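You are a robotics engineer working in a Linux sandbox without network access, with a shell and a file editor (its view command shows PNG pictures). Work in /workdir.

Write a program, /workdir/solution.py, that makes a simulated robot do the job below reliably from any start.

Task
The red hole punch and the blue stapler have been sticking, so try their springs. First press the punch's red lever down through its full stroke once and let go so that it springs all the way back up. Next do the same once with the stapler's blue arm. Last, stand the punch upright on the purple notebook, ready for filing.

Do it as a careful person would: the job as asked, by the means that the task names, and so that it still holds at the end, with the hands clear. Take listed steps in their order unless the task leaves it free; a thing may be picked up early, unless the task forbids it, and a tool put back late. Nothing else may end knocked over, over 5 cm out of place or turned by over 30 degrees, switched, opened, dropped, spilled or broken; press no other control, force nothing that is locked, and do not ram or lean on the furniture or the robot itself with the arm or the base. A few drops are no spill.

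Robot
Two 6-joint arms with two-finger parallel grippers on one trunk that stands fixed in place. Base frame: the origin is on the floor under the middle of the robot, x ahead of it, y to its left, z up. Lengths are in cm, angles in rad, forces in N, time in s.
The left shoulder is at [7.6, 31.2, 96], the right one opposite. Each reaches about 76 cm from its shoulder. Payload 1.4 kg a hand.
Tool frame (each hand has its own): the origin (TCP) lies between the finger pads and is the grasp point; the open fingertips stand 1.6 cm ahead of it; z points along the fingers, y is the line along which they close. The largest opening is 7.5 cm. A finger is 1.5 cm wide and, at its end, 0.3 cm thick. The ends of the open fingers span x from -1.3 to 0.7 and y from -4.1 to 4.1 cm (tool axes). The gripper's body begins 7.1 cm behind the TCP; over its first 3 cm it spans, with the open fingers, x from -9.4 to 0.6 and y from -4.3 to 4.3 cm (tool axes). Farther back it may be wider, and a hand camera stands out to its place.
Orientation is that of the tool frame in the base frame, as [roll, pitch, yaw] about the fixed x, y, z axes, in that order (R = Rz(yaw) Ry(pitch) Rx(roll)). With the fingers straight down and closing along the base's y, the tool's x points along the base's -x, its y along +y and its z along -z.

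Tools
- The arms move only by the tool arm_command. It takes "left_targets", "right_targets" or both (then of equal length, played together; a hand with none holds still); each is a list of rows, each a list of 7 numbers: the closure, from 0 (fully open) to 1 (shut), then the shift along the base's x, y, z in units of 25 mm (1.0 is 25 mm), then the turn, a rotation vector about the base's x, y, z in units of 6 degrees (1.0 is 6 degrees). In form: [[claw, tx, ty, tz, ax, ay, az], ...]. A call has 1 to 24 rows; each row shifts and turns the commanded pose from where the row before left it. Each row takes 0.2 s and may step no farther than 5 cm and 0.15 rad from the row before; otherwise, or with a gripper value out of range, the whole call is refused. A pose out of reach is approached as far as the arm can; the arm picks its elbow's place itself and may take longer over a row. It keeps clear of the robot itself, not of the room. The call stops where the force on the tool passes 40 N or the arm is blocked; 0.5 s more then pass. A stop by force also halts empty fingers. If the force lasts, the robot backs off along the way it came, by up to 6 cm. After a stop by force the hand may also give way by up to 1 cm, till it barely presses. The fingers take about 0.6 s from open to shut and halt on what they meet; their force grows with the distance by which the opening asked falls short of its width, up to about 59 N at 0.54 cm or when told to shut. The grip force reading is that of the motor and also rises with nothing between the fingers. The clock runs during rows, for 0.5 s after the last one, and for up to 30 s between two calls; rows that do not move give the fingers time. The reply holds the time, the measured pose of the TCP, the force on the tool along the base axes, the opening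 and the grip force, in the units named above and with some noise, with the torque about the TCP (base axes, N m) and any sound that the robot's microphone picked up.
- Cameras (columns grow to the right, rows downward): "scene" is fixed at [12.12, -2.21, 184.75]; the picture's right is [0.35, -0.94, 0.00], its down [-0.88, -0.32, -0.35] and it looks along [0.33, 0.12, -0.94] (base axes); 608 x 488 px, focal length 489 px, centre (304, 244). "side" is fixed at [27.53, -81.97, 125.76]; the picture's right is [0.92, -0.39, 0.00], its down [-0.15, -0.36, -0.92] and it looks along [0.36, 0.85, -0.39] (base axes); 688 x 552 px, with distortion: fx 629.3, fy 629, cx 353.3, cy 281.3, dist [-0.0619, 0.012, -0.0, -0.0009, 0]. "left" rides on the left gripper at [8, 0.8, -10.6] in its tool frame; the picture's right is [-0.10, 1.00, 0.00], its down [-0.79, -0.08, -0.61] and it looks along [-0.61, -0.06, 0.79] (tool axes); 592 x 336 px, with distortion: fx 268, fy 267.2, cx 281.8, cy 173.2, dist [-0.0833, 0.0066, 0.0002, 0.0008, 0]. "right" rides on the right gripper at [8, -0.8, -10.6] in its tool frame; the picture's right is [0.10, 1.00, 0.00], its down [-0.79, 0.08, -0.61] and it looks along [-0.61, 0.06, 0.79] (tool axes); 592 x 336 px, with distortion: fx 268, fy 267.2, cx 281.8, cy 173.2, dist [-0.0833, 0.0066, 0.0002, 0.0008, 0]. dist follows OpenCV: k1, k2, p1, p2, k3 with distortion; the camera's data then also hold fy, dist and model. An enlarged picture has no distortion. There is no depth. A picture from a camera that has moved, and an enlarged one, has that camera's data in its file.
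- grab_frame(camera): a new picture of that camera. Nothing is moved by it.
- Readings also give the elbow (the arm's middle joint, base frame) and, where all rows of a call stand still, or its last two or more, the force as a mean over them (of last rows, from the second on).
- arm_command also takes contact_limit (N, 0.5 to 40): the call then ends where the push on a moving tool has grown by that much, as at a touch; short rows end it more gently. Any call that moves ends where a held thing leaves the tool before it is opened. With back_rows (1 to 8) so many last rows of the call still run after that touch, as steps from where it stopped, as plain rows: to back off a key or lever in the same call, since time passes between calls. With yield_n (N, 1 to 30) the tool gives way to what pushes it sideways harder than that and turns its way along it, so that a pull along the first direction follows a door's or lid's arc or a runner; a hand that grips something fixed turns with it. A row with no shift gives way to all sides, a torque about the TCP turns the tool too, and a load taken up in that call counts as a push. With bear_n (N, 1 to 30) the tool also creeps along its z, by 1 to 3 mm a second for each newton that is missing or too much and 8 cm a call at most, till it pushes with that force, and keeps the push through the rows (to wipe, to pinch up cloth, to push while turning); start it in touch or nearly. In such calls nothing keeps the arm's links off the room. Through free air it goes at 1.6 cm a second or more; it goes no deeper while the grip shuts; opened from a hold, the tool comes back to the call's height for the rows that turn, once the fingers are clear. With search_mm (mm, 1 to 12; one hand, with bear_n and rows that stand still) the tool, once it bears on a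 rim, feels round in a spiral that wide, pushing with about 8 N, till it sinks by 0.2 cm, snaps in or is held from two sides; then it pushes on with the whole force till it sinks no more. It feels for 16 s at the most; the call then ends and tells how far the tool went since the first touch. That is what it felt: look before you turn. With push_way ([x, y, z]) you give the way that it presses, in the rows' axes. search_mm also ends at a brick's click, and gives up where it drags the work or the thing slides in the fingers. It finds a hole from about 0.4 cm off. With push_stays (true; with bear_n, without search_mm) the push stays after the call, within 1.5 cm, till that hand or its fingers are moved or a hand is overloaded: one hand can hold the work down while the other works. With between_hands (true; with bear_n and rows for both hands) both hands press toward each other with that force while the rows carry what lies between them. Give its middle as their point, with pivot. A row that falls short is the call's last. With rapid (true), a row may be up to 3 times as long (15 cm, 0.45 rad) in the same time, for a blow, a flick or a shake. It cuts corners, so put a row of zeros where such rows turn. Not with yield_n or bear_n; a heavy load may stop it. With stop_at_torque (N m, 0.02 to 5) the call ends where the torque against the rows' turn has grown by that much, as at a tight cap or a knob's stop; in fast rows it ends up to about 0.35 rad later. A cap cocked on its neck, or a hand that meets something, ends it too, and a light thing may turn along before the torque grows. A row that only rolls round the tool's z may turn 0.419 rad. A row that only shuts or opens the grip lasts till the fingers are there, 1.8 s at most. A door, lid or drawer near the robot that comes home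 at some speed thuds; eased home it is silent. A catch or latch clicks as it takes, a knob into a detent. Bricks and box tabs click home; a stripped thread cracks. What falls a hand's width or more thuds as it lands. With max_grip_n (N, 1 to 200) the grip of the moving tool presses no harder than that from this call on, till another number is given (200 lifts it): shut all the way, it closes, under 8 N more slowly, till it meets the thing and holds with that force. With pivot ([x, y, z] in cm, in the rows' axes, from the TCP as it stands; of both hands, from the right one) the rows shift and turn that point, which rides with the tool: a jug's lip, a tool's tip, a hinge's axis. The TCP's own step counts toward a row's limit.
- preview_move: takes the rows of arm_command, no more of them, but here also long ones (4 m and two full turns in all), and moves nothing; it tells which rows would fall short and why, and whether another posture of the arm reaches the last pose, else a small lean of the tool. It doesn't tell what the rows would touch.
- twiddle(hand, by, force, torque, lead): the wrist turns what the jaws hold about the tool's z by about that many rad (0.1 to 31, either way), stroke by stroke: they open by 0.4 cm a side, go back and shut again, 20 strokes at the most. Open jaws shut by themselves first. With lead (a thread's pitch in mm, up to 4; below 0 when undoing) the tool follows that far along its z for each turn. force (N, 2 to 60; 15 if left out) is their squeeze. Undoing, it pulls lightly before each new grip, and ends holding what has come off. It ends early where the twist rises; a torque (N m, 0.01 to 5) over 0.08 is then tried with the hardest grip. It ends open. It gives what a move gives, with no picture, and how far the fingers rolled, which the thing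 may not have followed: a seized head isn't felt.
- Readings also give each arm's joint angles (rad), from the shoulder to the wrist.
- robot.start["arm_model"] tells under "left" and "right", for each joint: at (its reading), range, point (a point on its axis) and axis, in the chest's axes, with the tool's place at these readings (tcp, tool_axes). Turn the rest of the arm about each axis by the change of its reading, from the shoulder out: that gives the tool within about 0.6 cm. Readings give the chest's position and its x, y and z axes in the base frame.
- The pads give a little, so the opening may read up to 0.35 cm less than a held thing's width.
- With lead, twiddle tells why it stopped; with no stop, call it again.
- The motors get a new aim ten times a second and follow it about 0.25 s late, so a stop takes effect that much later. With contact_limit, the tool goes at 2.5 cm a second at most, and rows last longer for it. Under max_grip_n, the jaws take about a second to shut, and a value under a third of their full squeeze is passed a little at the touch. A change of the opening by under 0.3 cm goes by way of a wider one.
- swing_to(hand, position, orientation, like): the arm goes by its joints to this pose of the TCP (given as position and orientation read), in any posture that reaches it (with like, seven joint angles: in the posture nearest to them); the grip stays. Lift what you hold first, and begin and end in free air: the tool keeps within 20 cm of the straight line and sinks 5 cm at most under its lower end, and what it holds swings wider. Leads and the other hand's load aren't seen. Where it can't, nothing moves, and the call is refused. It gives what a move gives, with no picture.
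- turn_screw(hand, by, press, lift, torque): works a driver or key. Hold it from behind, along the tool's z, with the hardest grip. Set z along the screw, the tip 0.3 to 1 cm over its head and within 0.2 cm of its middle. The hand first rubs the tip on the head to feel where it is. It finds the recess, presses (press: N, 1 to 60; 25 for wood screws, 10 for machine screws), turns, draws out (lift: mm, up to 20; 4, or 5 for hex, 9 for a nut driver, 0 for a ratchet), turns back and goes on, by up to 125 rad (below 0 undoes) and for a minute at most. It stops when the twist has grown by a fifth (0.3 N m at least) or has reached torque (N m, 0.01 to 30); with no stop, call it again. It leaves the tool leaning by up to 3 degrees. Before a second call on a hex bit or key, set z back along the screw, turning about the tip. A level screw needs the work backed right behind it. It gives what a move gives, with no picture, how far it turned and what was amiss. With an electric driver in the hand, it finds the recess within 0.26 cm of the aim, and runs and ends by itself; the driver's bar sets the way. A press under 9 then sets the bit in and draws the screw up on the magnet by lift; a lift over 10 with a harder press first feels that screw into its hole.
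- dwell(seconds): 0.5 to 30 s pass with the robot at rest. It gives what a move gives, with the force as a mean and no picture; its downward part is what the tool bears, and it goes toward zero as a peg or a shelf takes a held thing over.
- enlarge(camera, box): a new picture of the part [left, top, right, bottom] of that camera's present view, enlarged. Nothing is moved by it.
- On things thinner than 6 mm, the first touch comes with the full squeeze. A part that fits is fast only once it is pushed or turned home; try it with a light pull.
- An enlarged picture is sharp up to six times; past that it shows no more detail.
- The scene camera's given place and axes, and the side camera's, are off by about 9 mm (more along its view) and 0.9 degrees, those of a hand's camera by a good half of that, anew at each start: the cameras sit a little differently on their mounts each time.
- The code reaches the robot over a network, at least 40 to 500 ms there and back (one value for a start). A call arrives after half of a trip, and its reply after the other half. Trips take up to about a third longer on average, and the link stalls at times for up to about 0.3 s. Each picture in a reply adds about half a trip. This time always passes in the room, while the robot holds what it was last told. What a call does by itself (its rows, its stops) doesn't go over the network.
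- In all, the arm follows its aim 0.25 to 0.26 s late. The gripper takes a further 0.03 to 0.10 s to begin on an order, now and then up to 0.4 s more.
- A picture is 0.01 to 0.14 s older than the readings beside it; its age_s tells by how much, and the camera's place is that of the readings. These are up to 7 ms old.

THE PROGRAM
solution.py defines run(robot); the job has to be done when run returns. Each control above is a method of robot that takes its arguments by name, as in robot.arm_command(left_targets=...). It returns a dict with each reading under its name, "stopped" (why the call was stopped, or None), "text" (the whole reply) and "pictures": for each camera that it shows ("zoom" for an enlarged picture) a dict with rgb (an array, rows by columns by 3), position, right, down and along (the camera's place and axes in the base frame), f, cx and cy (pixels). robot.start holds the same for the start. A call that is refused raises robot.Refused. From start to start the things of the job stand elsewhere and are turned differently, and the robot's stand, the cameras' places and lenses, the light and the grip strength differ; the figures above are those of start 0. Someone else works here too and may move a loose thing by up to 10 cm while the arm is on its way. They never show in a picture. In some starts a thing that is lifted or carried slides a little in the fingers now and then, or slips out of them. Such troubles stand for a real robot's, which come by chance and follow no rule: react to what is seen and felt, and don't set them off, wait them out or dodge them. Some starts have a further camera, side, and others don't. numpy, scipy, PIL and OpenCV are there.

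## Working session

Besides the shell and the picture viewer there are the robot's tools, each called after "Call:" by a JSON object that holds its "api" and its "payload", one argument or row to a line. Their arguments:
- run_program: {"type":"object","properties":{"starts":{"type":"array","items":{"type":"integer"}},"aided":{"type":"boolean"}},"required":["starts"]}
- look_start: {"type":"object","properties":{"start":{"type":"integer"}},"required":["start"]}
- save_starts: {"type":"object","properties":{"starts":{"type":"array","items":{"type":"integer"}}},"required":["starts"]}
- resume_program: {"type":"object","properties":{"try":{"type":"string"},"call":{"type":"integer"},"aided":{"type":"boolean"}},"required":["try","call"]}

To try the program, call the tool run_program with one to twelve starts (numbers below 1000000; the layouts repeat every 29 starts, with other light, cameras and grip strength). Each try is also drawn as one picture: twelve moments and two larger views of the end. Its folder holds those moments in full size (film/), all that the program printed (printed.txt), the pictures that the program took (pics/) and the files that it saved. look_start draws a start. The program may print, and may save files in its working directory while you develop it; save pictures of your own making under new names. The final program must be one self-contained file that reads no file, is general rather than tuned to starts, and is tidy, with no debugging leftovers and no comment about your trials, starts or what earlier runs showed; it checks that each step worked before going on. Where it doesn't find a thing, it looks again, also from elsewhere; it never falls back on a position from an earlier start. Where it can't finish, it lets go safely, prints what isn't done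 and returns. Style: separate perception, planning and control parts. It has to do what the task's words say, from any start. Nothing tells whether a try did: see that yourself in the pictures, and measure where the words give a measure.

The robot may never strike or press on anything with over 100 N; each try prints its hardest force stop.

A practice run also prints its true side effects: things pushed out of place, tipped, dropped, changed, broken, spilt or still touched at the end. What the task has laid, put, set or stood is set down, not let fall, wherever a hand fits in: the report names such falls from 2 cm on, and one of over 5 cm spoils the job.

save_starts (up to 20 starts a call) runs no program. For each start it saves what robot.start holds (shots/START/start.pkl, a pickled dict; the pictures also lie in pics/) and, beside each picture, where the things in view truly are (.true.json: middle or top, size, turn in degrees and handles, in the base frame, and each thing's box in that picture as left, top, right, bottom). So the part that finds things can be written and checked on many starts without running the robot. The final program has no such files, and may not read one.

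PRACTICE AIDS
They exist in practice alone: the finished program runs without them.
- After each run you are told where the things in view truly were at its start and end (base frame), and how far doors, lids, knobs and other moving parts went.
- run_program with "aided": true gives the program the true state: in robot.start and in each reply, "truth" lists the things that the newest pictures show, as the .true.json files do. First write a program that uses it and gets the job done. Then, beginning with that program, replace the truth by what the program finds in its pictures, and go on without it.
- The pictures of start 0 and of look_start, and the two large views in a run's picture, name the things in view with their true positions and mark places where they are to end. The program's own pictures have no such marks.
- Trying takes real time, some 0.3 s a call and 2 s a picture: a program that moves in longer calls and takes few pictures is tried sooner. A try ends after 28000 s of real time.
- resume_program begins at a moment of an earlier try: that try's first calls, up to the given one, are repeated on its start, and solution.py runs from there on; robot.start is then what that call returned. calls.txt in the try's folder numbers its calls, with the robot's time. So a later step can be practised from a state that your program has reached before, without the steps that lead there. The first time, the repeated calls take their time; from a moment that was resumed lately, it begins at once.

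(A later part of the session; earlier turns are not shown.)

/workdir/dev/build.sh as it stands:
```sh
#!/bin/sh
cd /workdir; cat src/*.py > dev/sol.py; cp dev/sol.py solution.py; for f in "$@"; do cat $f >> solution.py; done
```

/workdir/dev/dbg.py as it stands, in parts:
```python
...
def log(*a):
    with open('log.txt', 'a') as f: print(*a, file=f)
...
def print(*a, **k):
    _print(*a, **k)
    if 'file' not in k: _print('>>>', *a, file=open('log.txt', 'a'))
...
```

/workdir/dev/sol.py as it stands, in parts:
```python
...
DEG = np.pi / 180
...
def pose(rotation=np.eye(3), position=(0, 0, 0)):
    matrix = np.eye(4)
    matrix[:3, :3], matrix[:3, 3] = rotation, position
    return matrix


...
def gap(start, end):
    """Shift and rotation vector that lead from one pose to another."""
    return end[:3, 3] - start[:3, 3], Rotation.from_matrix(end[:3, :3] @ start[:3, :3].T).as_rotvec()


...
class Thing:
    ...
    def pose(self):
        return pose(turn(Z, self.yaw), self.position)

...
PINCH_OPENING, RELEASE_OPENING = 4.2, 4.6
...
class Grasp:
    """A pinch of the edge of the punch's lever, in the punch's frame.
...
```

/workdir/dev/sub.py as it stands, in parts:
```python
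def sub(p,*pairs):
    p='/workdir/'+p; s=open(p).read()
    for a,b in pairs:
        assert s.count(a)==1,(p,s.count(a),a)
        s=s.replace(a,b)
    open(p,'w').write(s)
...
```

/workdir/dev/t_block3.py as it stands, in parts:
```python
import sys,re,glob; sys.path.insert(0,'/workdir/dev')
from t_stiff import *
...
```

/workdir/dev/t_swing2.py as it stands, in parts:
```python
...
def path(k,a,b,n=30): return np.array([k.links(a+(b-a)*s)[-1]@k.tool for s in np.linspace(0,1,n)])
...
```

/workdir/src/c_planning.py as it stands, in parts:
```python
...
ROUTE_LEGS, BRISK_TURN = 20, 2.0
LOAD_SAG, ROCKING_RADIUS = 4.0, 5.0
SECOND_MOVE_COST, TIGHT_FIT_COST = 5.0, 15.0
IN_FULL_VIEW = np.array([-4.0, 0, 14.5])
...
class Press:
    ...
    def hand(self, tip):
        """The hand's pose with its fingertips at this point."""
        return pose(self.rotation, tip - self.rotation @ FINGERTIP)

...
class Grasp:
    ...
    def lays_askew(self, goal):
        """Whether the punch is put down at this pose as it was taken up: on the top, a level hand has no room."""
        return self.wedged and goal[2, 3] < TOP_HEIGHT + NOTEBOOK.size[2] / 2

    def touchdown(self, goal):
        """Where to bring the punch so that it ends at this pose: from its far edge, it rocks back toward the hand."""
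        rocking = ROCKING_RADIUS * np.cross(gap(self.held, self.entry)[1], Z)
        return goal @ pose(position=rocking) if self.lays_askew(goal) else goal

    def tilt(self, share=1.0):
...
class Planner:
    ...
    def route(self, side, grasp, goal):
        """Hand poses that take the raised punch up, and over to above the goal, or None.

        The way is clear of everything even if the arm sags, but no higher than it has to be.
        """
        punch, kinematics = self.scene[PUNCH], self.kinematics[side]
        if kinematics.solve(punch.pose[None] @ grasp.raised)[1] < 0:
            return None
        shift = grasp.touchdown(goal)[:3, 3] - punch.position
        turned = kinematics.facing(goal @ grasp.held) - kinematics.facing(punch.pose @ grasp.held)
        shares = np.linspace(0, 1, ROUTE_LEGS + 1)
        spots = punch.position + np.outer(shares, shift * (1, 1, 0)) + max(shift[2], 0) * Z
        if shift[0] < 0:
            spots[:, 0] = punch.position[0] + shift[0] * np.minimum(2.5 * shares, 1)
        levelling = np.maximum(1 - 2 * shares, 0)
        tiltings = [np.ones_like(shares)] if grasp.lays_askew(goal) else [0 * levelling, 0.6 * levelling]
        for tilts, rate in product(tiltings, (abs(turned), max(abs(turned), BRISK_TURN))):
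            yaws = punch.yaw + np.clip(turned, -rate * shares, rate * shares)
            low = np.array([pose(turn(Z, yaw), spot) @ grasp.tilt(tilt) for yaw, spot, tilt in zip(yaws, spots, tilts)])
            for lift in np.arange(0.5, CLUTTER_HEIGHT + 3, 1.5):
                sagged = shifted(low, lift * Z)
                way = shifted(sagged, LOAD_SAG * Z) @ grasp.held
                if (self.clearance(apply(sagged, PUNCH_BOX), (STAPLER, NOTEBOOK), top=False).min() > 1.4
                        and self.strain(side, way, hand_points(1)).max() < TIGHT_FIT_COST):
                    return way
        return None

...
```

```bash
cd /workdir; python3 dev/sum.py 033; cat > dev/aside.sh <<'EOF'
for r in /workdir/runs/$1*; do echo == $r; grep -v FIT $r/log.txt | sed -E 's/ +/ /g; s/\[ /[/g; s/ \]/]/g; s/-0\.0 -0\.0//' | awk '/PLAN.*aside/{on=1; print; k=0; next} /SURVEY/{if(on){for(i=last-1;i<=last+4;i++) print L[i]}; on=0} on{L[++k]=$0; if($0 ~ /w 0\.[89]/) last=k}' | cut -c1-150; done
EOF
sh dev/aside.sh 033
```

```text
033_start147 left d105/m55/n1.75 aside [58.33 23.1 80. ] yaw 180 h 9.9 | tilt54#28 | left d90/m35/u2.2 aside [60.58 23.58 80. ] yaw -150 h 8.5 | tilt37#61 | left d44/m10/u2.2 final [ 63.32 -22.46 81.31] yaw 180 h 16.2 | tilt15#83 | >>> Done.
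033_start149 left d-90/m35/u2.2 aside [52.85 24.45 80. ] yaw -15 h 8.5 | tilt38#31 | right d-44/m0/n2.2 final [ 59.56 -21.68 81.29] yaw -80 h 16.1 | >>> Done.
033_start157 left d90/m35/u2.2 aside [51.25 20.34 80. ] yaw -165 h 8.5 | tilt38#31 | left d44/m10/n2.2 final [ 58.38 -22.02 81.28] yaw -170 h 16.1 | tilt16#54 | BLOCK#61 | >>> Done.
033_start175 left d-90/m55/u1.75 aside [52.9 24.56 80. ] yaw -15 h 9.8 | tilt55#34 | right d-15/m10/n2.2 final [ 59.87 -19.82 81.27] yaw -100 h 16.1 | tilt13#57 | tilt12#61 | >>> Done.
033_start184 left d-90/m35/n2.2 aside [54.05 15.85 80. ] yaw -30 h 14.5 | tilt38#32 | right d-29/m0/n2.2 final [ 60.29 -24.01 81.31] yaw -90 h 16.1 | >>> Done.
033_start204 left d-90/m55/u1.75 aside [54.76 26.68 80. ] yaw -15 h 9.8 | >>> Trying again: the hole punch has been moved | left d-90/m35/n2.2 aside [53.68 22.3 80. ] yaw -45 h 14.5 | tilt37#49 | right d0/m0/n2.2 final [ 60.2 -20.62 81.28] yaw -100 h 16.2 | >>> Done.
== /workdir/runs/033_start147
PLAN left d105/m55/n1.75 aside [58.33 23.1 80.] yaw 180 h 9.9
 26 l [0. 0. -0.8] -> [64.17 25.29 94.24] F [4.4 -1.8 5.6] w 0.88 sl45 P[64.4, 23.0, 86.4] y-144 t50 (far_down 24 side 46)  
 27 l [-1.23 0.12 -0.75] -> [64.04 25.26 94.2] F [2.5 -1.2 2.] w 0.88 sl45 P[64.4, 23.0, 86.4] y-144 t50 (far_down 23 side 45)  
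 28 l [-6.89 0.24 -8.02] -> [57.13 25.57 85.41] F [5. -0.7 -0.9] w 7.5 sl47 P[61.7, 25.1, 81.9] y-176 t0  
 29 l [0. 0. 0.] -> [57.13 25.57 85.41] F [4.4 -0.7 -0.6] w 7.5 sl47 P[61.7, 25.1, 81.9] y-176 t0  
 30 l [0. 0. -0.3] -> [57.18 25.57 85.33] F [3.6 -0.6 -0.4] w 7.5 sl47 P[61.7, 25.1, 81.9] y-176 t0  
 31 l [-3.51 -2.78 6.53] -> [53.64 22.94 91.38] F [0.5 0.5 -2.3] w 7.5 sl47 P[61.7, 25.1, 81.9] y-176 t0  
PLAN left d90/m35/u2.2 aside [60.58 23.58 80.] yaw -150 h 8.5
 59 l [0. 0. -0.8] -> [60.71 26.38 90.2] F [-0.2 0.2 1.3] w 0.9 sl32 P[62.7, 24.5, 84.6] y-134 t30 (far_down 2 side 29)  
 60 l [-0.53 -0.08 -0.74] -> [60.65 26.29 90.12] F [1.7 -1.1 1.7] w 0.9 sl32 P[62.7, 24.4, 84.6] y-134 t30 (far_down 1 side 29)  
 61 l [-4.29 -2.17 -4.19] -> [56.6 24.28 85.49] F [0.3 1.1 0.2] w 5.98 sl34 P[61.4, 24.2, 81.9] y-142 t0  
 62 l [0. 0. 0.] -> [56.59 24.28 85.51] F [4.7 -1.6 -1.2] w 5.98 sl34 P[61.4, 24.2, 81.9] y-142 t0  
 63 l [0.01 0. -0.32] -> [56.59 24.28 85.49] F [3. -0.8 -0.8] w 5.98 sl34 P[61.4, 24.2, 81.9] y-142 t0  
 64 l [-4.26 -3.34 5.29] -> [51.91 20.93 89.69] F [0.5 0.9 -2.4] w 5.98 sl34 P[61.4, 24.2, 81.9] y-142 t0  
== /workdir/runs/033_start149
PLAN left d-90/m35/u2.2 aside [52.85 24.45 80.] yaw -15 h 8.5
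 29 l [0. 0. -0.8] -> [56.01 18.23 89.85] F [-1.8 0.5 1.8] w 0.92 sl33 P[57.1, 21.1, 84.6] y-28 t31 (far_down 2 side -31)  
 30 l [-1.16 0.13 -2.01] -> [55.97 18.21 89.76] F [-0.9 0. 4.] w 0.92 sl33 P[57.1, 21.1, 84.6] y-28 t31 (far_down 2 side -31)  
 31 l [-4.66 0.9 -3.56] -> [51.23 19.3 85.42] F [-0.5 2. -2.] w 6.01 sl36 P[55.6, 21.3, 81.9] y-23 t0  
 32 l [0. 0. 0.] -> [51.23 19.29 85.44] F [2.1 0.3 -1.7] w 6.01 sl36 P[55.6, 21.3, 81.9] y-23 t0  
 33 l [0. 0.01 -0.32] -> [51.22 19.25 85.43] F [1.1 -0.6 0.4] w 6.01 sl36 P[55.6, 21.3, 81.9] y-23 t0  
 34 l [-4.81 2.08 5.55] -> [46.75 21.09 91.25] F [3.4 -2.4 -1.1] w 6.01 sl35 P[55.6, 21.3, 81.9] y-23 t0  
== /workdir/runs/033_start157
PLAN left d90/m35/u2.2 aside [51.25 20.34 80.] yaw -165 h 8.5
 29 l [0. 0. -0.8] -> [55.18 23.27 90.46] F [-1.4 -0.1 2.6] w 0.9 sl30 P[57.0, 20.8, 84.5] y-148 t29 (far_down 3 side 29)  
 30 l [-0.34 -0.22 -0.46] -> [55.14 23.14 90.42] F [-1.2 0. 1.] w 0.9 sl30 P[57.0, 20.8, 84.5] y-148 t29 (far_down 3 side 29)  
 31 l [-4.66 -1.05 -3.69] -> [50.67 22.25 86.18] F [3.8 -0.6 -3.2] w 6.01 sl34 P[55.7, 21.0, 81.9] y-157 t0  
 32 l [0. 0. 0.] -> [50.66 22.25 86.17] F [2.9 -0.8 -1.5] w 6.01 sl34 P[55.7, 21.0, 81.9] y-157 t0  
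 33 l [0.01 0. -0.29] -> [50.69 22.22 86.18] F [2.2 -0.6 1.3] w 6.01 sl34 P[55.7, 21.0, 81.9] y-157 t0  
 34 l [-5.1 -1.84 5.3] -> [45.47 20.34 91.11] F [1.9 0. -1.7] w 6.01 sl34 P[55.7, 21.0, 81.9] y-157 t0  
== /workdir/runs/033_start175
PLAN left d-90/m55/u1.75 aside [52.9 24.56 80.] yaw -15 h 9.8
 32 l [0. 0. -0.8] -> [57.17 22.1 92.56] F [0. -0.4 7.2] w 0.9 sl49 P[57.9, 23.8, 86.1] y-47 t49 (far_down 14 side -47)  
 33 l [-1.58 -0.13 -0.77] -> [57.03 22.04 92.55] F [2.8 -1.2 3.6] w 0.9 sl49 P[57.9, 23.8, 86.1] y-47 t49 (far_down 13 side -47)  
 34 l [-6.83 1.32 -5.78] -> [50.21 23.3 86.03] F [-1.9 -0.9 -1.6] w 7.47 sl50 P[55.0, 23.1, 81.9] y-21 t0  
 35 l [0. 0. 0.] -> [50.21 23.28 86.05] F [1.6 -0.6 -1.2] w 7.47 sl50 P[55.0, 23.1, 81.9] y-21 t0  
 36 l [0. 0.02 -0.32] -> [50.28 23.28 86.11] F [2.3 0.4 1.1] w 7.47 sl50 P[55.0, 23.1, 81.9] y-21 t0  
 37 l [-3.49 2.37 6.63] -> [46.49 25.88 92.22] F [1. -1.4 -2.7] w 7.47 sl51 P[55.0, 23.1, 81.9] y-21 t0  
== /workdir/runs/033_start184
PLAN left d-90/m35/n2.2 aside [54.05 15.85 80.] yaw -30 h 14.5
 30 l [0. 0. -0.8] -> [55.6 14.76 90.35] F [-1.1 0.5 1.9] w 0.9 sl30 P[57.6, 16.1, 84.5] y-48 t29 (far_down 2 side -29)  
 31 l [-0.49 0.18 -1.25] -> [55.52 14.76 90.25] F [0.1 -0.3 1.5] w 0.9 sl30 P[57.5, 16.1, 84.5] y-48 t29 (far_down 2 side -29)  
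 32 l [-4.31 2.08 -3.53] -> [51.26 16.79 85.94] F [0.6 -0.8 0.3] w 5.98 sl34 P[56.2, 16.4, 81.9] y-41 t0  
 33 l [0. 0. 0.] -> [51.26 16.79 85.95] F [2.6 -0.7 -1.5] w 5.98 sl34 P[56.2, 16.4, 81.9] y-41 t0  
 34 l [0. 0. -0.31] -> [51.26 16.79 85.96] F [2.3 -0.1 -0.9] w 5.98 sl33 P[56.2, 16.4, 81.9] y-41 t0  
 35 l [-4.05 3.6 5.27] -> [47.42 20.35 91.28] F [4.4 -0.6 -2.2] w 5.98 sl33 P[56.2, 16.4, 81.9] y-41 t0  
== /workdir/runs/033_start204
PLAN left d-90/m55/u1.75 aside [54.76 26.68 80.] yaw -15 h 9.8


 7 l swing -> [53.89 20.48 107.37] F [-0.9 0.1 0.4] w 7.52 sl41 P[62.6, 21.5, 81.9] y10 t0  
 8 l swing -> [55.26 20.02 97.41] F [-7.1 0.9 -3.4] w 7.52 sl53 P[62.6, 21.5, 81.9] y10 t0  
 10 l [0. 0. 0.] -> [55.26 19.99 97.42] F [-0.6 -0.3 -0.] w 7.52 sl53 P[62.6, 21.5, 81.9] y10 t0  
 11 l [1.57 -1.27 -5.58] -> [56.98 19.1 92.32] F [1.2 -0.1 1.9] w 7.52 sl51 P[62.6, 21.5, 81.9] y10 t0  
PLAN left d-90/m35/n2.2 aside [53.68 22.3 80.] yaw -45 h 14.5
 47 l [0. 0. -0.8] -> [51.14 21.24 90.54] F [-0.8 0.9 2.7] w 0.88 sl27 P[55.0, 20.9, 84.1] y-65 t25 (far_down 1 side -25)  
 48 l [-0.14 0.12 -0.28] -> [51.18 21.31 90.52] F [-1.6 -0.3 2.] w 0.88 sl27 P[55.0, 20.9, 84.1] y-65 t25 (far_down 1 side -25)  
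 49 l [-1.4 1.07 -2.93] -> [49.93 22.16 87.84] F [-0.4 0. 2.] w 5.96 sl30 P[54.2, 21.4, 81.9] y-59 t0  
 50 l [0. 0. 0.] -> [49.92 22.16 87.83] F [-0.1 -0.5 1.8] w 5.96 sl30 P[54.2, 21.4, 81.9] y-59 t0  
 51 l [0.01 0. -0.29] -> [49.85 22.11 87.58] F [0.4 -0.5 1.5] w 5.96 sl30 P[54.2, 21.4, 81.9] y-59 t0  
 52 l [-3.07 4.74 5.18] -> [46.66 26.84 91.42] F [-0.3 -0.9 -2.8] w 5.96 sl31 P[54.2, 21.4, 81.9] y-59 t0  
```

```bash
cd /workdir; cat > /tmp/e.py <<'EOF'
import sys; sys.path.insert(0,'/workdir/dev')
from sub import *
sub('src/c_planning.py',('''        rocking = ROCKING_RADIUS * np.cross(gap(self.held, self.entry)[1], Z)
        return goal @ pose(position=rocking) if self.lays_askew(goal) else goal
''','''        return goal @ pose(position=ROCKING_RADIUS * np.cross(gap(self.held, self.entry)[1], Z))
'''),
('"""Where to bring the punch so that it ends at this pose: from its far edge, it rocks back toward the hand."""','"""Where to bring the tilted punch so that it ends at this pose, for it rocks back toward the hand."""'),
('LOAD_SAG, ROCKING_RADIUS = 4.0, 5.0\n','LOAD_SAG, ROCKING_RADIUS = 4.0, 3.5\n'),
('        shift = grasp.touchdown(goal)[:3, 3] - punch.position\n','        askew = grasp.lays_askew(goal)\n        shift = (grasp.touchdown(goal) if askew else goal)[:3, 3] - punch.position\n'),
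('if grasp.lays_askew(goal) else [0 * levelling','if askew else [0 * levelling'))
EOF
python3 /tmp/e.py; sh dev/build.sh dev/dbg.py; awk 'length>120{print FILENAME": "FNR": "length}' src/*.py; cat dev/t_plan.py; cat dev/t_mc.py
```

```text
src/c_planning.py: 208: 121
import sys,pickle,json,glob,time; sys.path.insert(0,'dev')
from sol import *
np.set_printoptions(precision=1,suppress=True,linewidth=200)
GR=lever_grasps()
def gname(g):
    a=g.held[:3,0]*np.sign(g.held[2,1]); return f"d{np.degrees(np.arctan2(-a[1],-a[0])):.0f}/m{g.steepness/DEG:.0f}/{'u' if g.held[2,1]>0 else 'n'}{g.depth}"
def pname(r): return r and f"{r.side[0]}{np.degrees(np.arcsin(-r.rotation[2,2])):.0f}/{np.degrees(np.arcsin(r.rotation[2,1])):.0f}/x{r.button[0]:.0f}"
def scene_of(i):
    s=pickle.load(open(f'shots/{i}/start.pkl','rb')); T={a['name']:a for a in json.load(open(f'shots/{i}/pics/000_scene.true.json'))['things']}
    v=View(s['pictures']['scene']); th=[locate(v,spot(v,sh)) for sh in THINGS]; S=Scene(v,th)
    S.offset=np.r_[np.array(T['hole punch']['centre'][:2])-th[0].position[:2],0]
    return {sd:Kinematics(s,sd) for sd in SIDES},S
def chain(K,S):
    out=[]; keep=S.things[PUNCH]
    for k in range(5):
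        t=Planner(K,GR,S,lambda:0).transfer()
        if not t: out.append('NONE'); break
        g=t.goal; yaw=np.arctan2(g[1,0],g[0,0]); fin=g[2,3]>81
        rows=sum(int(np.ceil(max(np.linalg.norm(gap(a,b)[0])/4.5,np.linalg.norm(gap(a,b)[1])/0.145))) for a,b in zip(t.way,t.way[1:]))
        out.append(f"{t.side[0]} {gname(t.grasp)} ->"+('NB' if fin else f"{g[:2,3]}")+f" b{wrap(yaw+np.pi/2)/DEG:.0f} h{t.way[-1][2,3]-86.7:.0f}"+(f' rows{rows}' if rows>20 else ''))
        if fin: break
        S.things[PUNCH]=Thing(PUNCH,g[:3,3]-S.offset,yaw)
    S.things[PUNCH]=keep
    return ' | '.join(out)
if __name__=='__main__':
    print(len(GR))
    for g in GR: assert np.abs((g.tilt()@g.held)[:3,:3]-g.entry[:3,:3]).max()<1e-6
    for i in (list(map(int,sys.argv[1:])) or range(1,15)):
        K,S=scene_of(i); t0=time.time(); P=Planner(K,GR,S,lambda:0); o=[]
        for sh in (PUNCH,STAPLER):
            r=P.press(sh); o.append(pname(r))
        t1=time.time(); p=S[PUNCH]
        print(i,*o,p.position[:2],f'b{wrap(p.yaw+np.pi/2)/DEG:.0f}:',chain(K,S),f'{t1-t0:.1f}s {time.time()-t1:.1f}s')
"""coverage under random shifts of the punch"""
import sys; sys.path.insert(0,'dev')
from t_plan import *
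from multiprocessing import Pool
def one(i):
    K,S=scene_of(i); p=S.things[PUNCH]; o=[f'start {i} {S[PUNCH].position[:2]} b{wrap(p.yaw+np.pi/2)/DEG:.0f}']
    for d,a in ((5,0),(5,60),(5,-60),(9,0),(9,40),(9,-40),(8,90),(8,-90),(6,180)):
        S.things[PUNCH]=replace(p,position=p.position+d*turn(Z,a*DEG)@X); P=Planner(K,GR,S,lambda:0); q=S[PUNCH]
        if P.clearance(q.footprint(steps=6)[None],(STAPLER,),top=False)[0]<0.3 or S.from_edge(q.position)<5: continue
        r=P.press(PUNCH); r=pname(r)
        o.append(f'   {d},{a} {q.position[:2]} {r} {chain(K,S)}')
    return '\n'.join(o)
if __name__=='__main__':
    for s in Pool(2).imap(one,map(int,sys.argv[1:])): print(s,flush=True)
```

```bash
cd /workdir; cat > dev/lint.py <<'EOF'
import ast,re,sys,collections
src=open('/workdir/dev/sol.py').read(); t=ast.parse(src)
uses=collections.Counter()
for n in ast.walk(t):
    if isinstance(n,ast.Name) and isinstance(n.ctx,ast.Load): uses[n.id]+=1
    if isinstance(n,ast.Attribute) and isinstance(n.ctx,ast.Load): uses[n.attr]+=1
defs=set()
for n in ast.walk(t):
    if isinstance(n,(ast.FunctionDef,ast.ClassDef)): defs.add(n.name)
    if isinstance(n,ast.Name) and isinstance(n.ctx,ast.Store): defs.add(n.id)
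    if isinstance(n,ast.Attribute) and isinstance(n.ctx,ast.Store): defs.add(n.attr)
    if isinstance(n,(ast.Import,ast.ImportFrom)): defs|={a.asname or a.name for a in n.names}
print('unused',sorted(d for d in defs if not uses[d]))
import builtins
args={a.arg for n in ast.walk(t) if isinstance(n,ast.arguments) for a in n.args+n.kwonlyargs+[x for x in (n.vararg,n.kwarg) if x]}
exc={n.name for n in ast.walk(t) if isinstance(n,ast.ExceptHandler)}
print('undefined',sorted({n.id for n in ast.walk(t) if isinstance(n,ast.Name) and isinstance(n.ctx,ast.Load)}-defs-args-exc-set(dir(builtins))))
for f in ast.walk(t):
    if isinstance(f,ast.FunctionDef):
        ld={n.id for n in ast.walk(f) if isinstance(n,ast.Name) and isinstance(n.ctx,ast.Load)}
        st={n.id for n in ast.walk(f) if isinstance(n,ast.Name) and isinstance(n.ctx,ast.Store)}|{a.arg for a in f.args.args}
        u=st-ld-{'_','self'}
        if u: print('in',f.name,'unused',u)
for i,l in enumerate(src.splitlines(),1):
    if len(l)>120 or l!=l.rstrip(): print(i,len(l),l)
print(len(src.splitlines()),'lines', 'triple blank' if '\n\n\n\n' in src else '')
EOF
python3 dev/lint.py
```

```text
unused ['_', '__getitem__', '__init__', '__setitem__', 'run']
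undefined []
734 121     grasp = Grasp(entry, held, PINCH_OPENING, depth, shallow + (heading / DEG / 60) ** 2 + (steepness / DEG / 12) ** 1.5)
1453 lines triple blank
```

```bash
cd /workdir; cat > /tmp/e.py <<'EOF'
import sys; sys.path.insert(0,'/workdir/dev')
from sub import *
sub('src/c_planning.py',('''    grasp = Grasp(entry, held, PINCH_OPENING, depth, shallow + (heading / DEG / 60) ** 2 + (steepness / DEG / 12) ** 1.5)
''','''    cost = shallow + (heading / DEG / 60) ** 2 + (steepness / DEG / 12) ** 1.5
    grasp = Grasp(entry, held, PINCH_OPENING, depth, cost)
'''))
import glob
for f in sorted(glob.glob('/workdir/src/*.py')):
    s=open(f).read().strip('\n')+'\n'
    open(f,'w').write(s if 'a_head' in f else '\n\n'+s)
EOF
python3 /tmp/e.py; sh dev/build.sh; python3 dev/lint.py; cmp solution.py dev/sol.py; cp -r src dev/src_v7
```

```text
unused ['_', '__getitem__', '__init__', '__setitem__', 'run']
undefined []
1453 lines 
```

Call:
{"api": "run_program", "payload": {
  "starts": [15,16,17,18,19,20,21]
}}

```text
start 15: the program ran to its end; ended at 139 s after 101 calls; force stops 0; side effects: none; picture: runs/034_start15/film.png
truly, at the start (base frame, cm): hole punch lever middle [56.7, 21.9, 85.8], turned to -0.0 degrees (shut 0.0, open 16.0); stapler arm middle [59.1, 5.0, 84.1], turned to -0.0 degrees (shut 0.0, open 9.0); hole punch middle [57.7, 22.0, 81.9], turned -85.0 degrees; notebook middle [57.5, -26.7, 80.6], turned 102.0 degrees; sponge middle [58.7, -45.0, 81.6]; mug middle [60.7, -8.0, 84.7], turned 150.0 degrees; spray bottle middle [76.7, -43.0, 93.5], turned -90.0 degrees; spray bottle trigger middle [76.7, -39.3, 102.5], turned to -0.0 degrees (shut 0.0, open 20.0); stapler middle [59.0, 5.0, 81.6], turned 0.0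 degrees; tumbler middle [78.7, -15.0, 84.6], turned 0.0 degrees
truly, at the end (base frame, cm): hole punch lever middle [56.9, -26.5, 87.1], turned to -0.0 degrees (shut 0.0, open 16.0); stapler arm middle [59.1, 5.0, 84.1], turned to -0.0 degrees (shut 0.0, open 9.0); hole punch middle [57.9, -26.3, 83.2], turned -77.0 degrees; notebook middle [58.0, -26.6, 80.6], turned 102.0 degrees; sponge middle [58.7, -45.0, 81.6]
truly, parts that move: hole punch lever turns from 0 (shut) to 16 (open) degrees: -0 at the start, -0 to 16 on the way, -0 at the end; stapler arm turns from 0 (shut) to 9 (open) degrees: -0 at the start, -0 to 9 on the way, -0 at the end; spray bottle trigger turns from 0 (shut) to 20 (open) degrees: -0 at the start, -0 to -0 on the way, -0 at the end; top sideboard drawer slides from 0 (shut) to 308 (open) mm: 0 at the start, 0 to 0 on the way, 0 at the end; right sideboard door turns from 0 (shut) to 108 (open) degrees: 0 at the start, 0 to 0 on the way, 0 at the end
Done.

start 16: the program ran to its end; ended at 142 s after 116 calls; force stops 0; side effects: none; picture: runs/034_start16/film.png
truly, at the start (base frame, cm): hole punch lever middle [60.6, 20.4, 85.8], turned to -0.0 degrees (shut 0.0, open 16.0); stapler arm middle [59.1, 5.0, 84.1], turned to -0.0 degrees (shut 0.0, open 9.0); hole punch middle [61.4, 21.0, 81.9], turned -54.0 degrees; notebook middle [61.0, -27.0, 80.6], turned 0.0 degrees; sponge middle [58.7, -45.0, 81.6]; mug middle [60.7, -8.0, 84.7], turned 150.0 degrees; spray bottle middle [76.7, -43.0, 93.5], turned -90.0 degrees; spray bottle trigger middle [76.7, -39.3, 102.5], turned to -0.0 degrees (shut 0.0, open 20.0); stapler middle [59.0, 5.0, 81.6], turned 0.0 degrees; tumbler middle [78.7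, -15.0, 84.6], turned 0.0 degrees
truly, at the end (base frame, cm): hole punch lever middle [61.6, -26.1, 87.1], turned to -0.0 degrees (shut 0.0, open 16.0); stapler arm middle [59.1, 5.0, 84.1], turned to -0.0 degrees (shut 0.0, open 9.0); hole punch middle [62.6, -26.1, 83.2], turned -90.0 degrees; notebook middle [61.0, -27.0, 80.6], turned 0.0 degrees; sponge middle [58.7, -45.0, 81.6]
truly, parts that move: hole punch lever turns from 0 (shut) to 16 (open) degrees: -0 at the start, -0 to 16 on the way, -0 at the end; stapler arm turns from 0 (shut) to 9 (open) degrees: -0 at the start, -0 to 9 on the way, -0 at the end; spray bottle trigger turns from 0 (shut) to 20 (open) degrees: -0 at the start, -0 to -0 on the way, -0 at the end; top sideboard drawer slides from 0 (shut) to 308 (open) mm: 0 at the start, 0 to 0 on the way, 0 at the end
Trying again: the hole punch is not to be seen where it was
Done.

start 17: the program ran to its end; ended at 133 s after 101 calls; force stops 0; side effects: none; picture: runs/034_start17/film.png
truly, at the start (base frame, cm): hole punch lever middle [64.8, 29.9, 85.8], turned to -0.0 degrees (shut 0.0, open 16.0); stapler arm middle [59.1, 15.0, 84.1], turned to -0.0 degrees (shut 0.0, open 9.0); hole punch middle [65.7, 30.5, 81.9], turned -55.0 degrees; notebook middle [59.1, -17.0, 80.6], turned -67.0 degrees; sponge middle [58.7, -35.0, 81.6]; spray bottle middle [76.7, -33.0, 93.5], turned -90.0 degrees; mug middle [60.7, 2.0, 84.7], turned 150.0 degrees; spray bottle trigger middle [76.7, -29.3, 102.5], turned to -0.0 degrees (shut 0.0, open 20.0)
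truly, at the end (base frame, cm): hole punch lever middle [58.5, -17.0, 87.1], turned to -0.0 degrees (shut 0.0, open 16.0); stapler arm middle [59.1, 15.0, 84.1], turned to -0.0 degrees (shut 0.0, open 9.0); hole punch middle [59.6, -16.9, 83.2], turned -85.0 degrees; notebook middle [59.1, -17.0, 80.6], turned -67.0 degrees; sponge middle [58.7, -35.0, 81.6]
truly, parts that move: hole punch lever turns from 0 (shut) to 16 (open) degrees: -0 at the start, -0 to 16 on the way, -0 at the end; stapler arm turns from 0 (shut) to 9 (open) degrees: -0 at the start, -0 to 9 on the way, -0 at the end; spray bottle trigger turns from 0 (shut) to 20 (open) degrees: -0 at the start, -0 to -0 on the way, -0 at the end; top sideboard drawer slides from 0 (shut) to 308 (open) mm: 0 at the start, 0 to 0 on the way, 0 at the end
Done.

start 18: the program ran to its end; ended at 156 s after 94 calls; force stops 0; side effects: none; picture: runs/034_start18/film.png
truly, at the start (base frame, cm): hole punch lever middle [60.5, 24.6, 85.8], turned to -0.0 degrees (shut 0.0, open 16.0); stapler arm middle [59.1, 5.0, 84.1], turned to -0.0 degrees (shut 0.0, open 9.0); hole punch middle [61.3, 24.0, 81.9], turned -126.0 degrees; notebook middle [61.5, -24.2, 80.6], turned -94.0 degrees; sponge middle [58.7, -45.0, 81.6]; mug middle [60.7, -8.0, 84.7], turned 150.0 degrees; spray bottle middle [76.7, -43.0, 93.5], turned -90.0 degrees; spray bottle trigger middle [76.7, -39.3, 102.5], turned to -0.0 degrees (shut 0.0, open 20.0); stapler middle [59.0, 5.0, 81.6], turned 0.0 degrees; tumbler middle [78.7, -15.0, 84.6], turned 0.0 degrees
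truly, at the end (base frame, cm): hole punch lever middle [61.9, -21.8, 87.1], turned to -0.0 degrees (shut 0.0, open 16.0); stapler arm middle [59.1, 5.0, 84.1], turned to -0.0 degrees (shut 0.0, open 9.0); hole punch middle [61.9, -22.8, 83.2], turned -177.0 degrees; notebook middle [61.7, -24.4, 80.6], turned -93.0 degrees; sponge middle [58.7, -45.0, 81.6]
truly, parts that move: hole punch lever turns from 0 (shut) to 16 (open) degrees: -0 at the start, -0 to 16 on the way, -0 at the end; stapler arm turns from 0 (shut) to 9 (open) degrees: -0 at the start, -0 to 9 on the way, -0 at the end; spray bottle trigger turns from 0 (shut) to 20 (open) degrees: -0 at the start, -0 to -0 on the way, -0 at the end; top sideboard drawer slides from 0 (shut) to 308 (open) mm: 0 at the start, 0 to 0 on the way, 0 at the end
Done.

start 19: the program ran to its end; ended at 130 s after 102 calls; force stops 0; side effects: none; picture: runs/034_start19/film.png
truly, at the start (base frame, cm): hole punch lever middle [55.6, 24.0, 85.8], turned to -0.0 degrees (shut 0.0, open 16.0); stapler arm middle [59.1, 5.0, 84.1], turned to -0.0 degrees (shut 0.0, open 9.0); hole punch middle [55.5, 25.0, 81.9], turned 8.0 degrees; notebook middle [61.0, -27.0, 80.6], turned 0.0 degrees; sponge middle [58.7, -45.0, 81.6]; mug middle [60.7, -8.0, 84.7], turned 150.0 degrees; spray bottle middle [76.7, -43.0, 93.5], turned -90.0 degrees; spray bottle trigger middle [76.7, -39.3, 102.5], turned to -0.0 degrees (shut 0.0, open 20.0); stapler middle [59.0, 5.0, 81.6], turned 0.0 degrees; tumbler middle [78.7, -15.0, 84.6], turned 0.0 degrees
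truly, at the end (base frame, cm): hole punch lever middle [59.7, -27.4, 87.1], turned to -0.0 degrees (shut 0.0, open 16.0); stapler arm middle [59.1, 5.0, 84.1], turned to -0.0 degrees (shut 0.0, open 9.0); hole punch middle [60.8, -27.5, 83.2], turned -94.0 degrees; notebook middle [61.0, -27.0, 80.6], turned 0.0 degrees; sponge middle [58.7, -45.0, 81.6]
truly, parts that move: hole punch lever turns from 0 (shut) to 16 (open) degrees: -0 at the start, -0 to 16 on the way, -0 at the end; stapler arm turns from 0 (shut) to 9 (open) degrees: -0 at the start, -0 to 9 on the way, -0 at the end; spray bottle trigger turns from 0 (shut) to 20 (open) degrees: -0 at the start, -0 to -0 on the way, -0 at the end; top sideboard drawer slides from 0 (shut) to 308 (open) mm: 0 at the start, 0 to 0 on the way, 0 at the end; right sideboard door turns from 0 (shut) to 108 (open) degrees: 0 at the start, 0 to 0 on the way, 0 at the end
Done.

start 20: the program ran to its end; ended at 193 s after 135 calls; force stops 0; side effects: none; picture: runs/034_start20/film.png
truly, at the start (base frame, cm): hole punch lever middle [63.3, 23.9, 85.8], turned to -0.0 degrees (shut 0.0, open 16.0); stapler arm middle [59.1, 10.0, 84.1], turned to -0.0 degrees (shut 0.0, open 9.0); hole punch middle [63.2, 24.9, 81.9], turned 4.0 degrees; notebook middle [61.0, -22.0, 80.6], turned 0.0 degrees; sponge middle [58.7, -40.0, 81.6]; mug middle [60.7, -3.0, 84.7], turned 150.0 degrees; spray bottle middle [76.7, -38.0, 93.5], turned -90.0 degrees; spray bottle trigger middle [76.7, -34.3, 102.5], turned to -0.0 degrees (shut 0.0, open 20.0); stapler middle [59.0, 10.0, 81.6], turned 0.0 degrees; tumbler middle [78.7, -10.0, 84.6], turned 0.0 degrees
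truly, at the end (base frame, cm): hole punch lever middle [62.5, -22.0, 87.1], turned to -0.0 degrees (shut 0.0, open 16.0); stapler arm middle [59.1, 10.0, 84.1], turned to -0.0 degrees (shut 0.0, open 9.0); hole punch middle [63.5, -21.8, 83.2], turned -80.0 degrees; notebook middle [61.0, -22.0, 80.6], turned 0.0 degrees; sponge middle [58.7, -40.0, 81.6]
truly, parts that move: hole punch lever turns from 0 (shut) to 16 (open) degrees: -0 at the start, -0 to 16 on the way, -0 at the end; stapler arm turns from 0 (shut) to 9 (open) degrees: -0 at the start, -0 to 9 on the way, -0 at the end; spray bottle trigger turns from 0 (shut) to 20 (open) degrees: -0 at the start, -0 to -0 on the way, -0 at the end; top sideboard drawer slides from 0 (shut) to 308 (open) mm: 0 at the start, 0 to 0 on the way, 0 at the end
Done.

start 21: the program ran to its end; ended at 198 s after 147 calls; force stops 0; side effects: none; picture: runs/034_start21/film.png
truly, at the start (base frame, cm): hole punch lever middle [65.0, 26.0, 85.8], turned to -0.0 degrees (shut 0.0, open 16.0); stapler arm middle [59.1, 10.0, 84.1], turned to -0.0 degrees (shut 0.0, open 9.0); hole punch middle [64.8, 25.0, 81.9], turned 170.0 degrees; notebook middle [55.7, -24.5, 80.6], turned 89.0 degrees; sponge middle [58.7, -40.0, 81.6]; mug middle [60.7, -3.0, 84.7], turned 150.0 degrees; spray bottle middle [76.7, -38.0, 93.5], turned -90.0 degrees; spray bottle trigger middle [76.7, -34.3, 102.5], turned to -0.0 degrees (shut 0.0, open 20.0); tumbler middle [78.7, -10.0, 84.6], turned 0.0 degrees
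truly, at the end (base frame, cm): hole punch lever middle [54.0, -22.9, 87.1], turned to -0.0 degrees (shut 0.0, open 16.0); stapler arm middle [59.1, 10.0, 84.1], turned to -0.0 degrees (shut 0.0, open 9.0); hole punch middle [54.1, -24.0, 83.2], turned -171.0 degrees; notebook middle [55.7, -24.5, 80.6], turned 89.0 degrees; sponge middle [58.7, -40.0, 81.6]
truly, parts that move: hole punch lever turns from 0 (shut) to 16 (open) degrees: -0 at the start, -0 to 16 on the way, -0 at the end; stapler arm turns from 0 (shut) to 9 (open) degrees: -0 at the start, -0 to 9 on the way, -0 at the end; spray bottle trigger turns from 0 (shut) to 20 (open) degrees: -0 at the start, -0 to -0 on the way, -0 at the end; top sideboard drawer slides from 0 (shut) to 308 (open) mm: 0 at the start, 0 to 0 on the way, 0 at the end
Trying again: the hole punch has been moved
Done.
```

View /workdir/runs/034_start20/film.png

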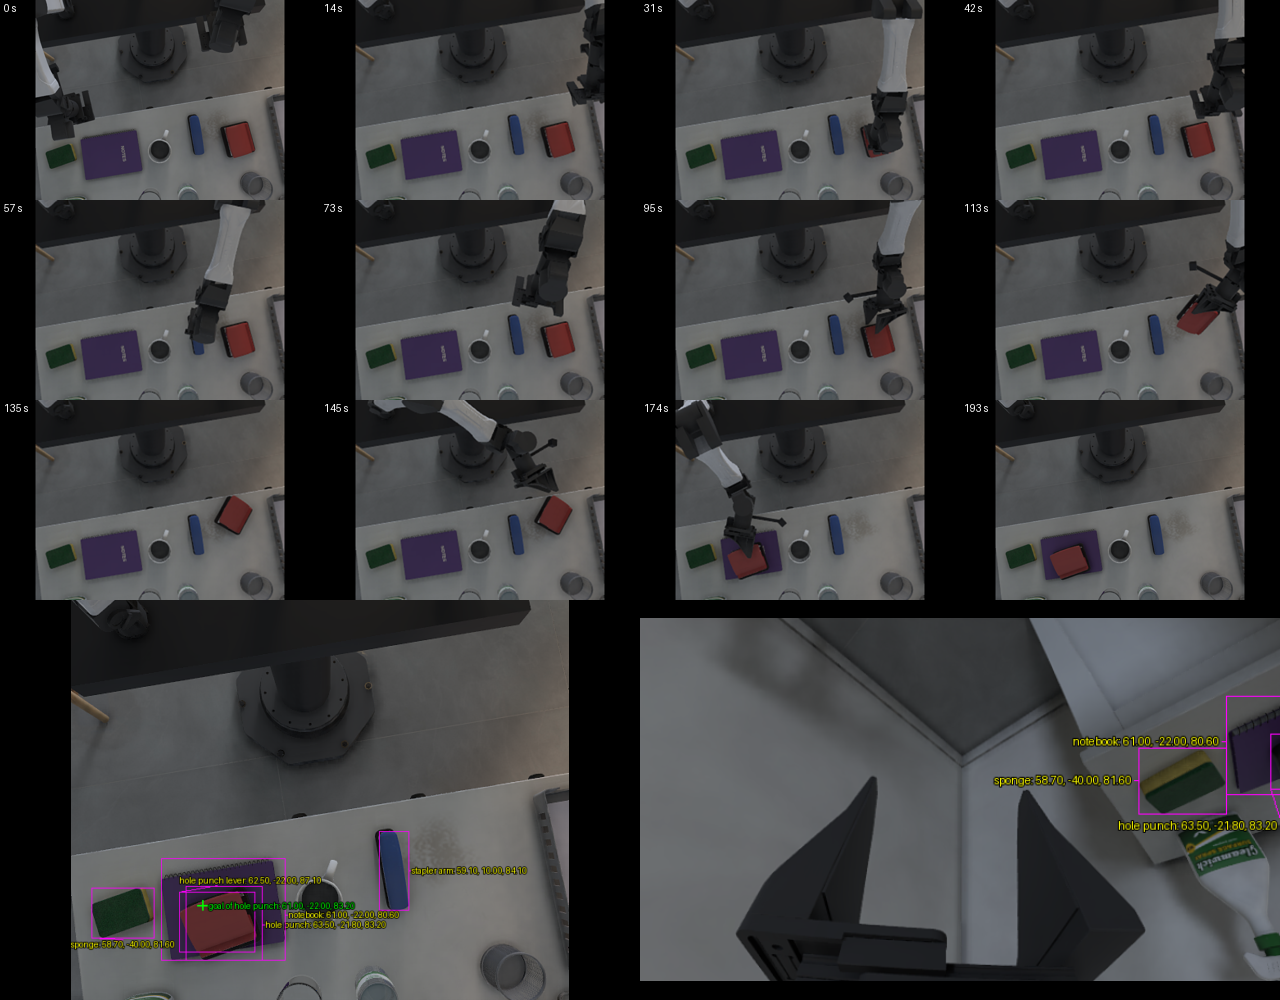

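```bash
cd /workdir; for s in 15 16 17 18 19 20 21; do echo -n "$s: "; awk '{c=$4; printf "%s", (c=="arm_command"?".":c=="swing_to"?"S":c=="grab_frame"?"g":c=="enlarge"?"E":"?")}' runs/034_start$s/calls.txt; echo; done; ls runs/034_start16/pics | head -50 | tr '\n' ' '; head -3 runs/034_start16/calls.txt
```

```text
15: S.SSgESSg..g....g........g...gSSgESSg..g....g.....g...g.SSgESSg...g..g......g...................SS.gE
16: S.SSgESSg..g.....g..SS.gESSg..g.....g.........g...gSSgESSg..g....g.....g...g.SSgESSg...g..g........g...........SS.gE
17: S.SSgESSg..g...g..........g...g.SSgESSg..g....g......g...g.SSgESSg..g..g........g...............SS.gE
18: S.SSgESSg..g....g.........g...g.SSgESSg..g....g.....g...g.SSgESSg..g.g.......g...........SS.gE
19: S.SSgESSg..g....g........g...gSSgESSg..g....g.....g...g.SSgESSg...g..g.......g...................SS.gE
20: S.SSgESSg..g....g........g...g.SSgESSg..g....g.....g...g.SSgESSg..g.g.....................SS.gESSg...g..g.......g.................SS.gE
21: S.SSgESSg..g....SS.gESSg..g....g.........g...gSSgESSg..g.....g.....g...g.SSgESSg..g.g......................SS.gESSg..g.g......g...............SS.gE
000_left.json 000_left.png 000_right.json 000_right.png 000_scene.json 000_scene.png 000_side.json 000_side.png 006_scene.json 006_scene.png 007_zoom.json 007_zoom.png 011_left.json 011_left.png 014_left.json 014_left.png 021_left.json 021_left.png 029_scene.json 029_scene.png 030_zoom.json 030_zoom.png 034_left.json 034_left.png 037_left.json 037_left.png 044_left.json 044_left.png 056_left.json 056_left.png 061_left.json 061_left.png 064_scene.json 064_scene.png 065_zoom.json 065_zoom.png 069_left.json 069_left.png 072_left.json 072_left.png 078_left.json 078_left.png 085_left.json 085_left.png 090_left.json 090_left.png 094_scene.json 094_scene.png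 095_zoom.json 095_zoom.png 1 2.6 s swing_to
2 4.2 s arm_command
3 5.1 s swing_to
```

```bash
cd /workdir; sh dev/build.sh dev/dbg.py
```

```text
(no output)
```

Call:
{"api": "run_program", "payload": {
  "starts": [20,16],
  "aided": true
}}

```text
start 20: the program ran to its end; ended at 179 s after 135 calls; force stops 0; side effects: none; picture: runs/035_start20/film.png
truly, at the start (base frame, cm): hole punch lever middle [63.3, 23.9, 85.8], turned to -0.0 degrees (shut 0.0, open 16.0); stapler arm middle [59.1, 10.0, 84.1], turned to -0.0 degrees (shut 0.0, open 9.0); hole punch middle [63.2, 24.9, 81.9], turned 4.0 degrees; notebook middle [61.0, -22.0, 80.6], turned 0.0 degrees; sponge middle [58.7, -40.0, 81.6]; mug middle [60.7, -3.0, 84.7], turned 150.0 degrees; spray bottle middle [76.7, -38.0, 93.5], turned -90.0 degrees; spray bottle trigger middle [76.7, -34.3, 102.5], turned to -0.0 degrees (shut 0.0, open 20.0); stapler middle [59.0, 10.0, 81.6], turned 0.0 degrees; tumbler middle [78.7, -10.0, 84.6], turned 0.0 degrees
truly, at the end (base frame, cm): hole punch lever middle [60.1, -21.3, 87.1], turned to -0.0 degrees (shut 0.0, open 16.0); stapler arm middle [59.1, 10.0, 84.1], turned to -0.0 degrees (shut 0.0, open 9.0); hole punch middle [61.0, -20.7, 83.2], turned -55.0 degrees; notebook middle [61.0, -22.0, 80.6], turned 0.0 degrees; sponge middle [58.7, -40.0, 81.6]
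truly, parts that move: hole punch lever turns from 0 (shut) to 16 (open) degrees: -0 at the start, -0 to 16 on the way, -0 at the end; stapler arm turns from 0 (shut) to 9 (open) degrees: -0 at the start, -0 to 9 on the way, -0 at the end; spray bottle trigger turns from 0 (shut) to 20 (open) degrees: -0 at the start, -0 to -0 on the way, -0 at the end; top sideboard drawer slides from 0 (shut) to 308 (open) mm: 0 at the start, 0 to 0 on the way, 0 at the end
Trying again: the hole punch has been moved
Trying again: the left hand did not get where it was sent
Done.

start 16: the program ran to its end; ended at 122 s after 96 calls; force stops 0; side effects: none; picture: runs/035_start16/film.png
truly, at the start (base frame, cm): hole punch lever middle [60.6, 20.4, 85.8], turned to -0.0 degrees (shut 0.0, open 16.0); stapler arm middle [59.1, 5.0, 84.1], turned to -0.0 degrees (shut 0.0, open 9.0); hole punch middle [61.4, 21.0, 81.9], turned -54.0 degrees; notebook middle [61.0, -27.0, 80.6], turned 0.0 degrees; sponge middle [58.7, -45.0, 81.6]; mug middle [60.7, -8.0, 84.7], turned 150.0 degrees; spray bottle middle [76.7, -43.0, 93.5], turned -90.0 degrees; spray bottle trigger middle [76.7, -39.3, 102.5], turned to -0.0 degrees (shut 0.0, open 20.0); stapler middle [59.0, 5.0, 81.6], turned 0.0 degrees; tumbler middle [78.7, -15.0, 84.6], turned 0.0 degrees
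truly, at the end (base frame, cm): hole punch lever middle [61.0, -30.0, 87.1], turned to -0.0 degrees (shut 0.0, open 16.0); stapler arm middle [59.1, 5.0, 84.1], turned to -0.0 degrees (shut 0.0, open 9.0); hole punch middle [62.0, -30.1, 83.2], turned -100.0 degrees; notebook middle [61.2, -27.1, 80.6], turned 1.0 degrees; sponge middle [58.7, -45.0, 81.6]
truly, parts that move: hole punch lever turns from 0 (shut) to 16 (open) degrees: -0 at the start, -0 to 16 on the way, -0 at the end; stapler arm turns from 0 (shut) to 9 (open) degrees: -0 at the start, -0 to 9 on the way, -0 at the end; spray bottle trigger turns from 0 (shut) to 20 (open) degrees: -0 at the start, -0 to -0 on the way, -0 at the end; top sideboard drawer slides from 0 (shut) to 308 (open) mm: 0 at the start, 0 to 0 on the way, 0 at the end
Done.
```

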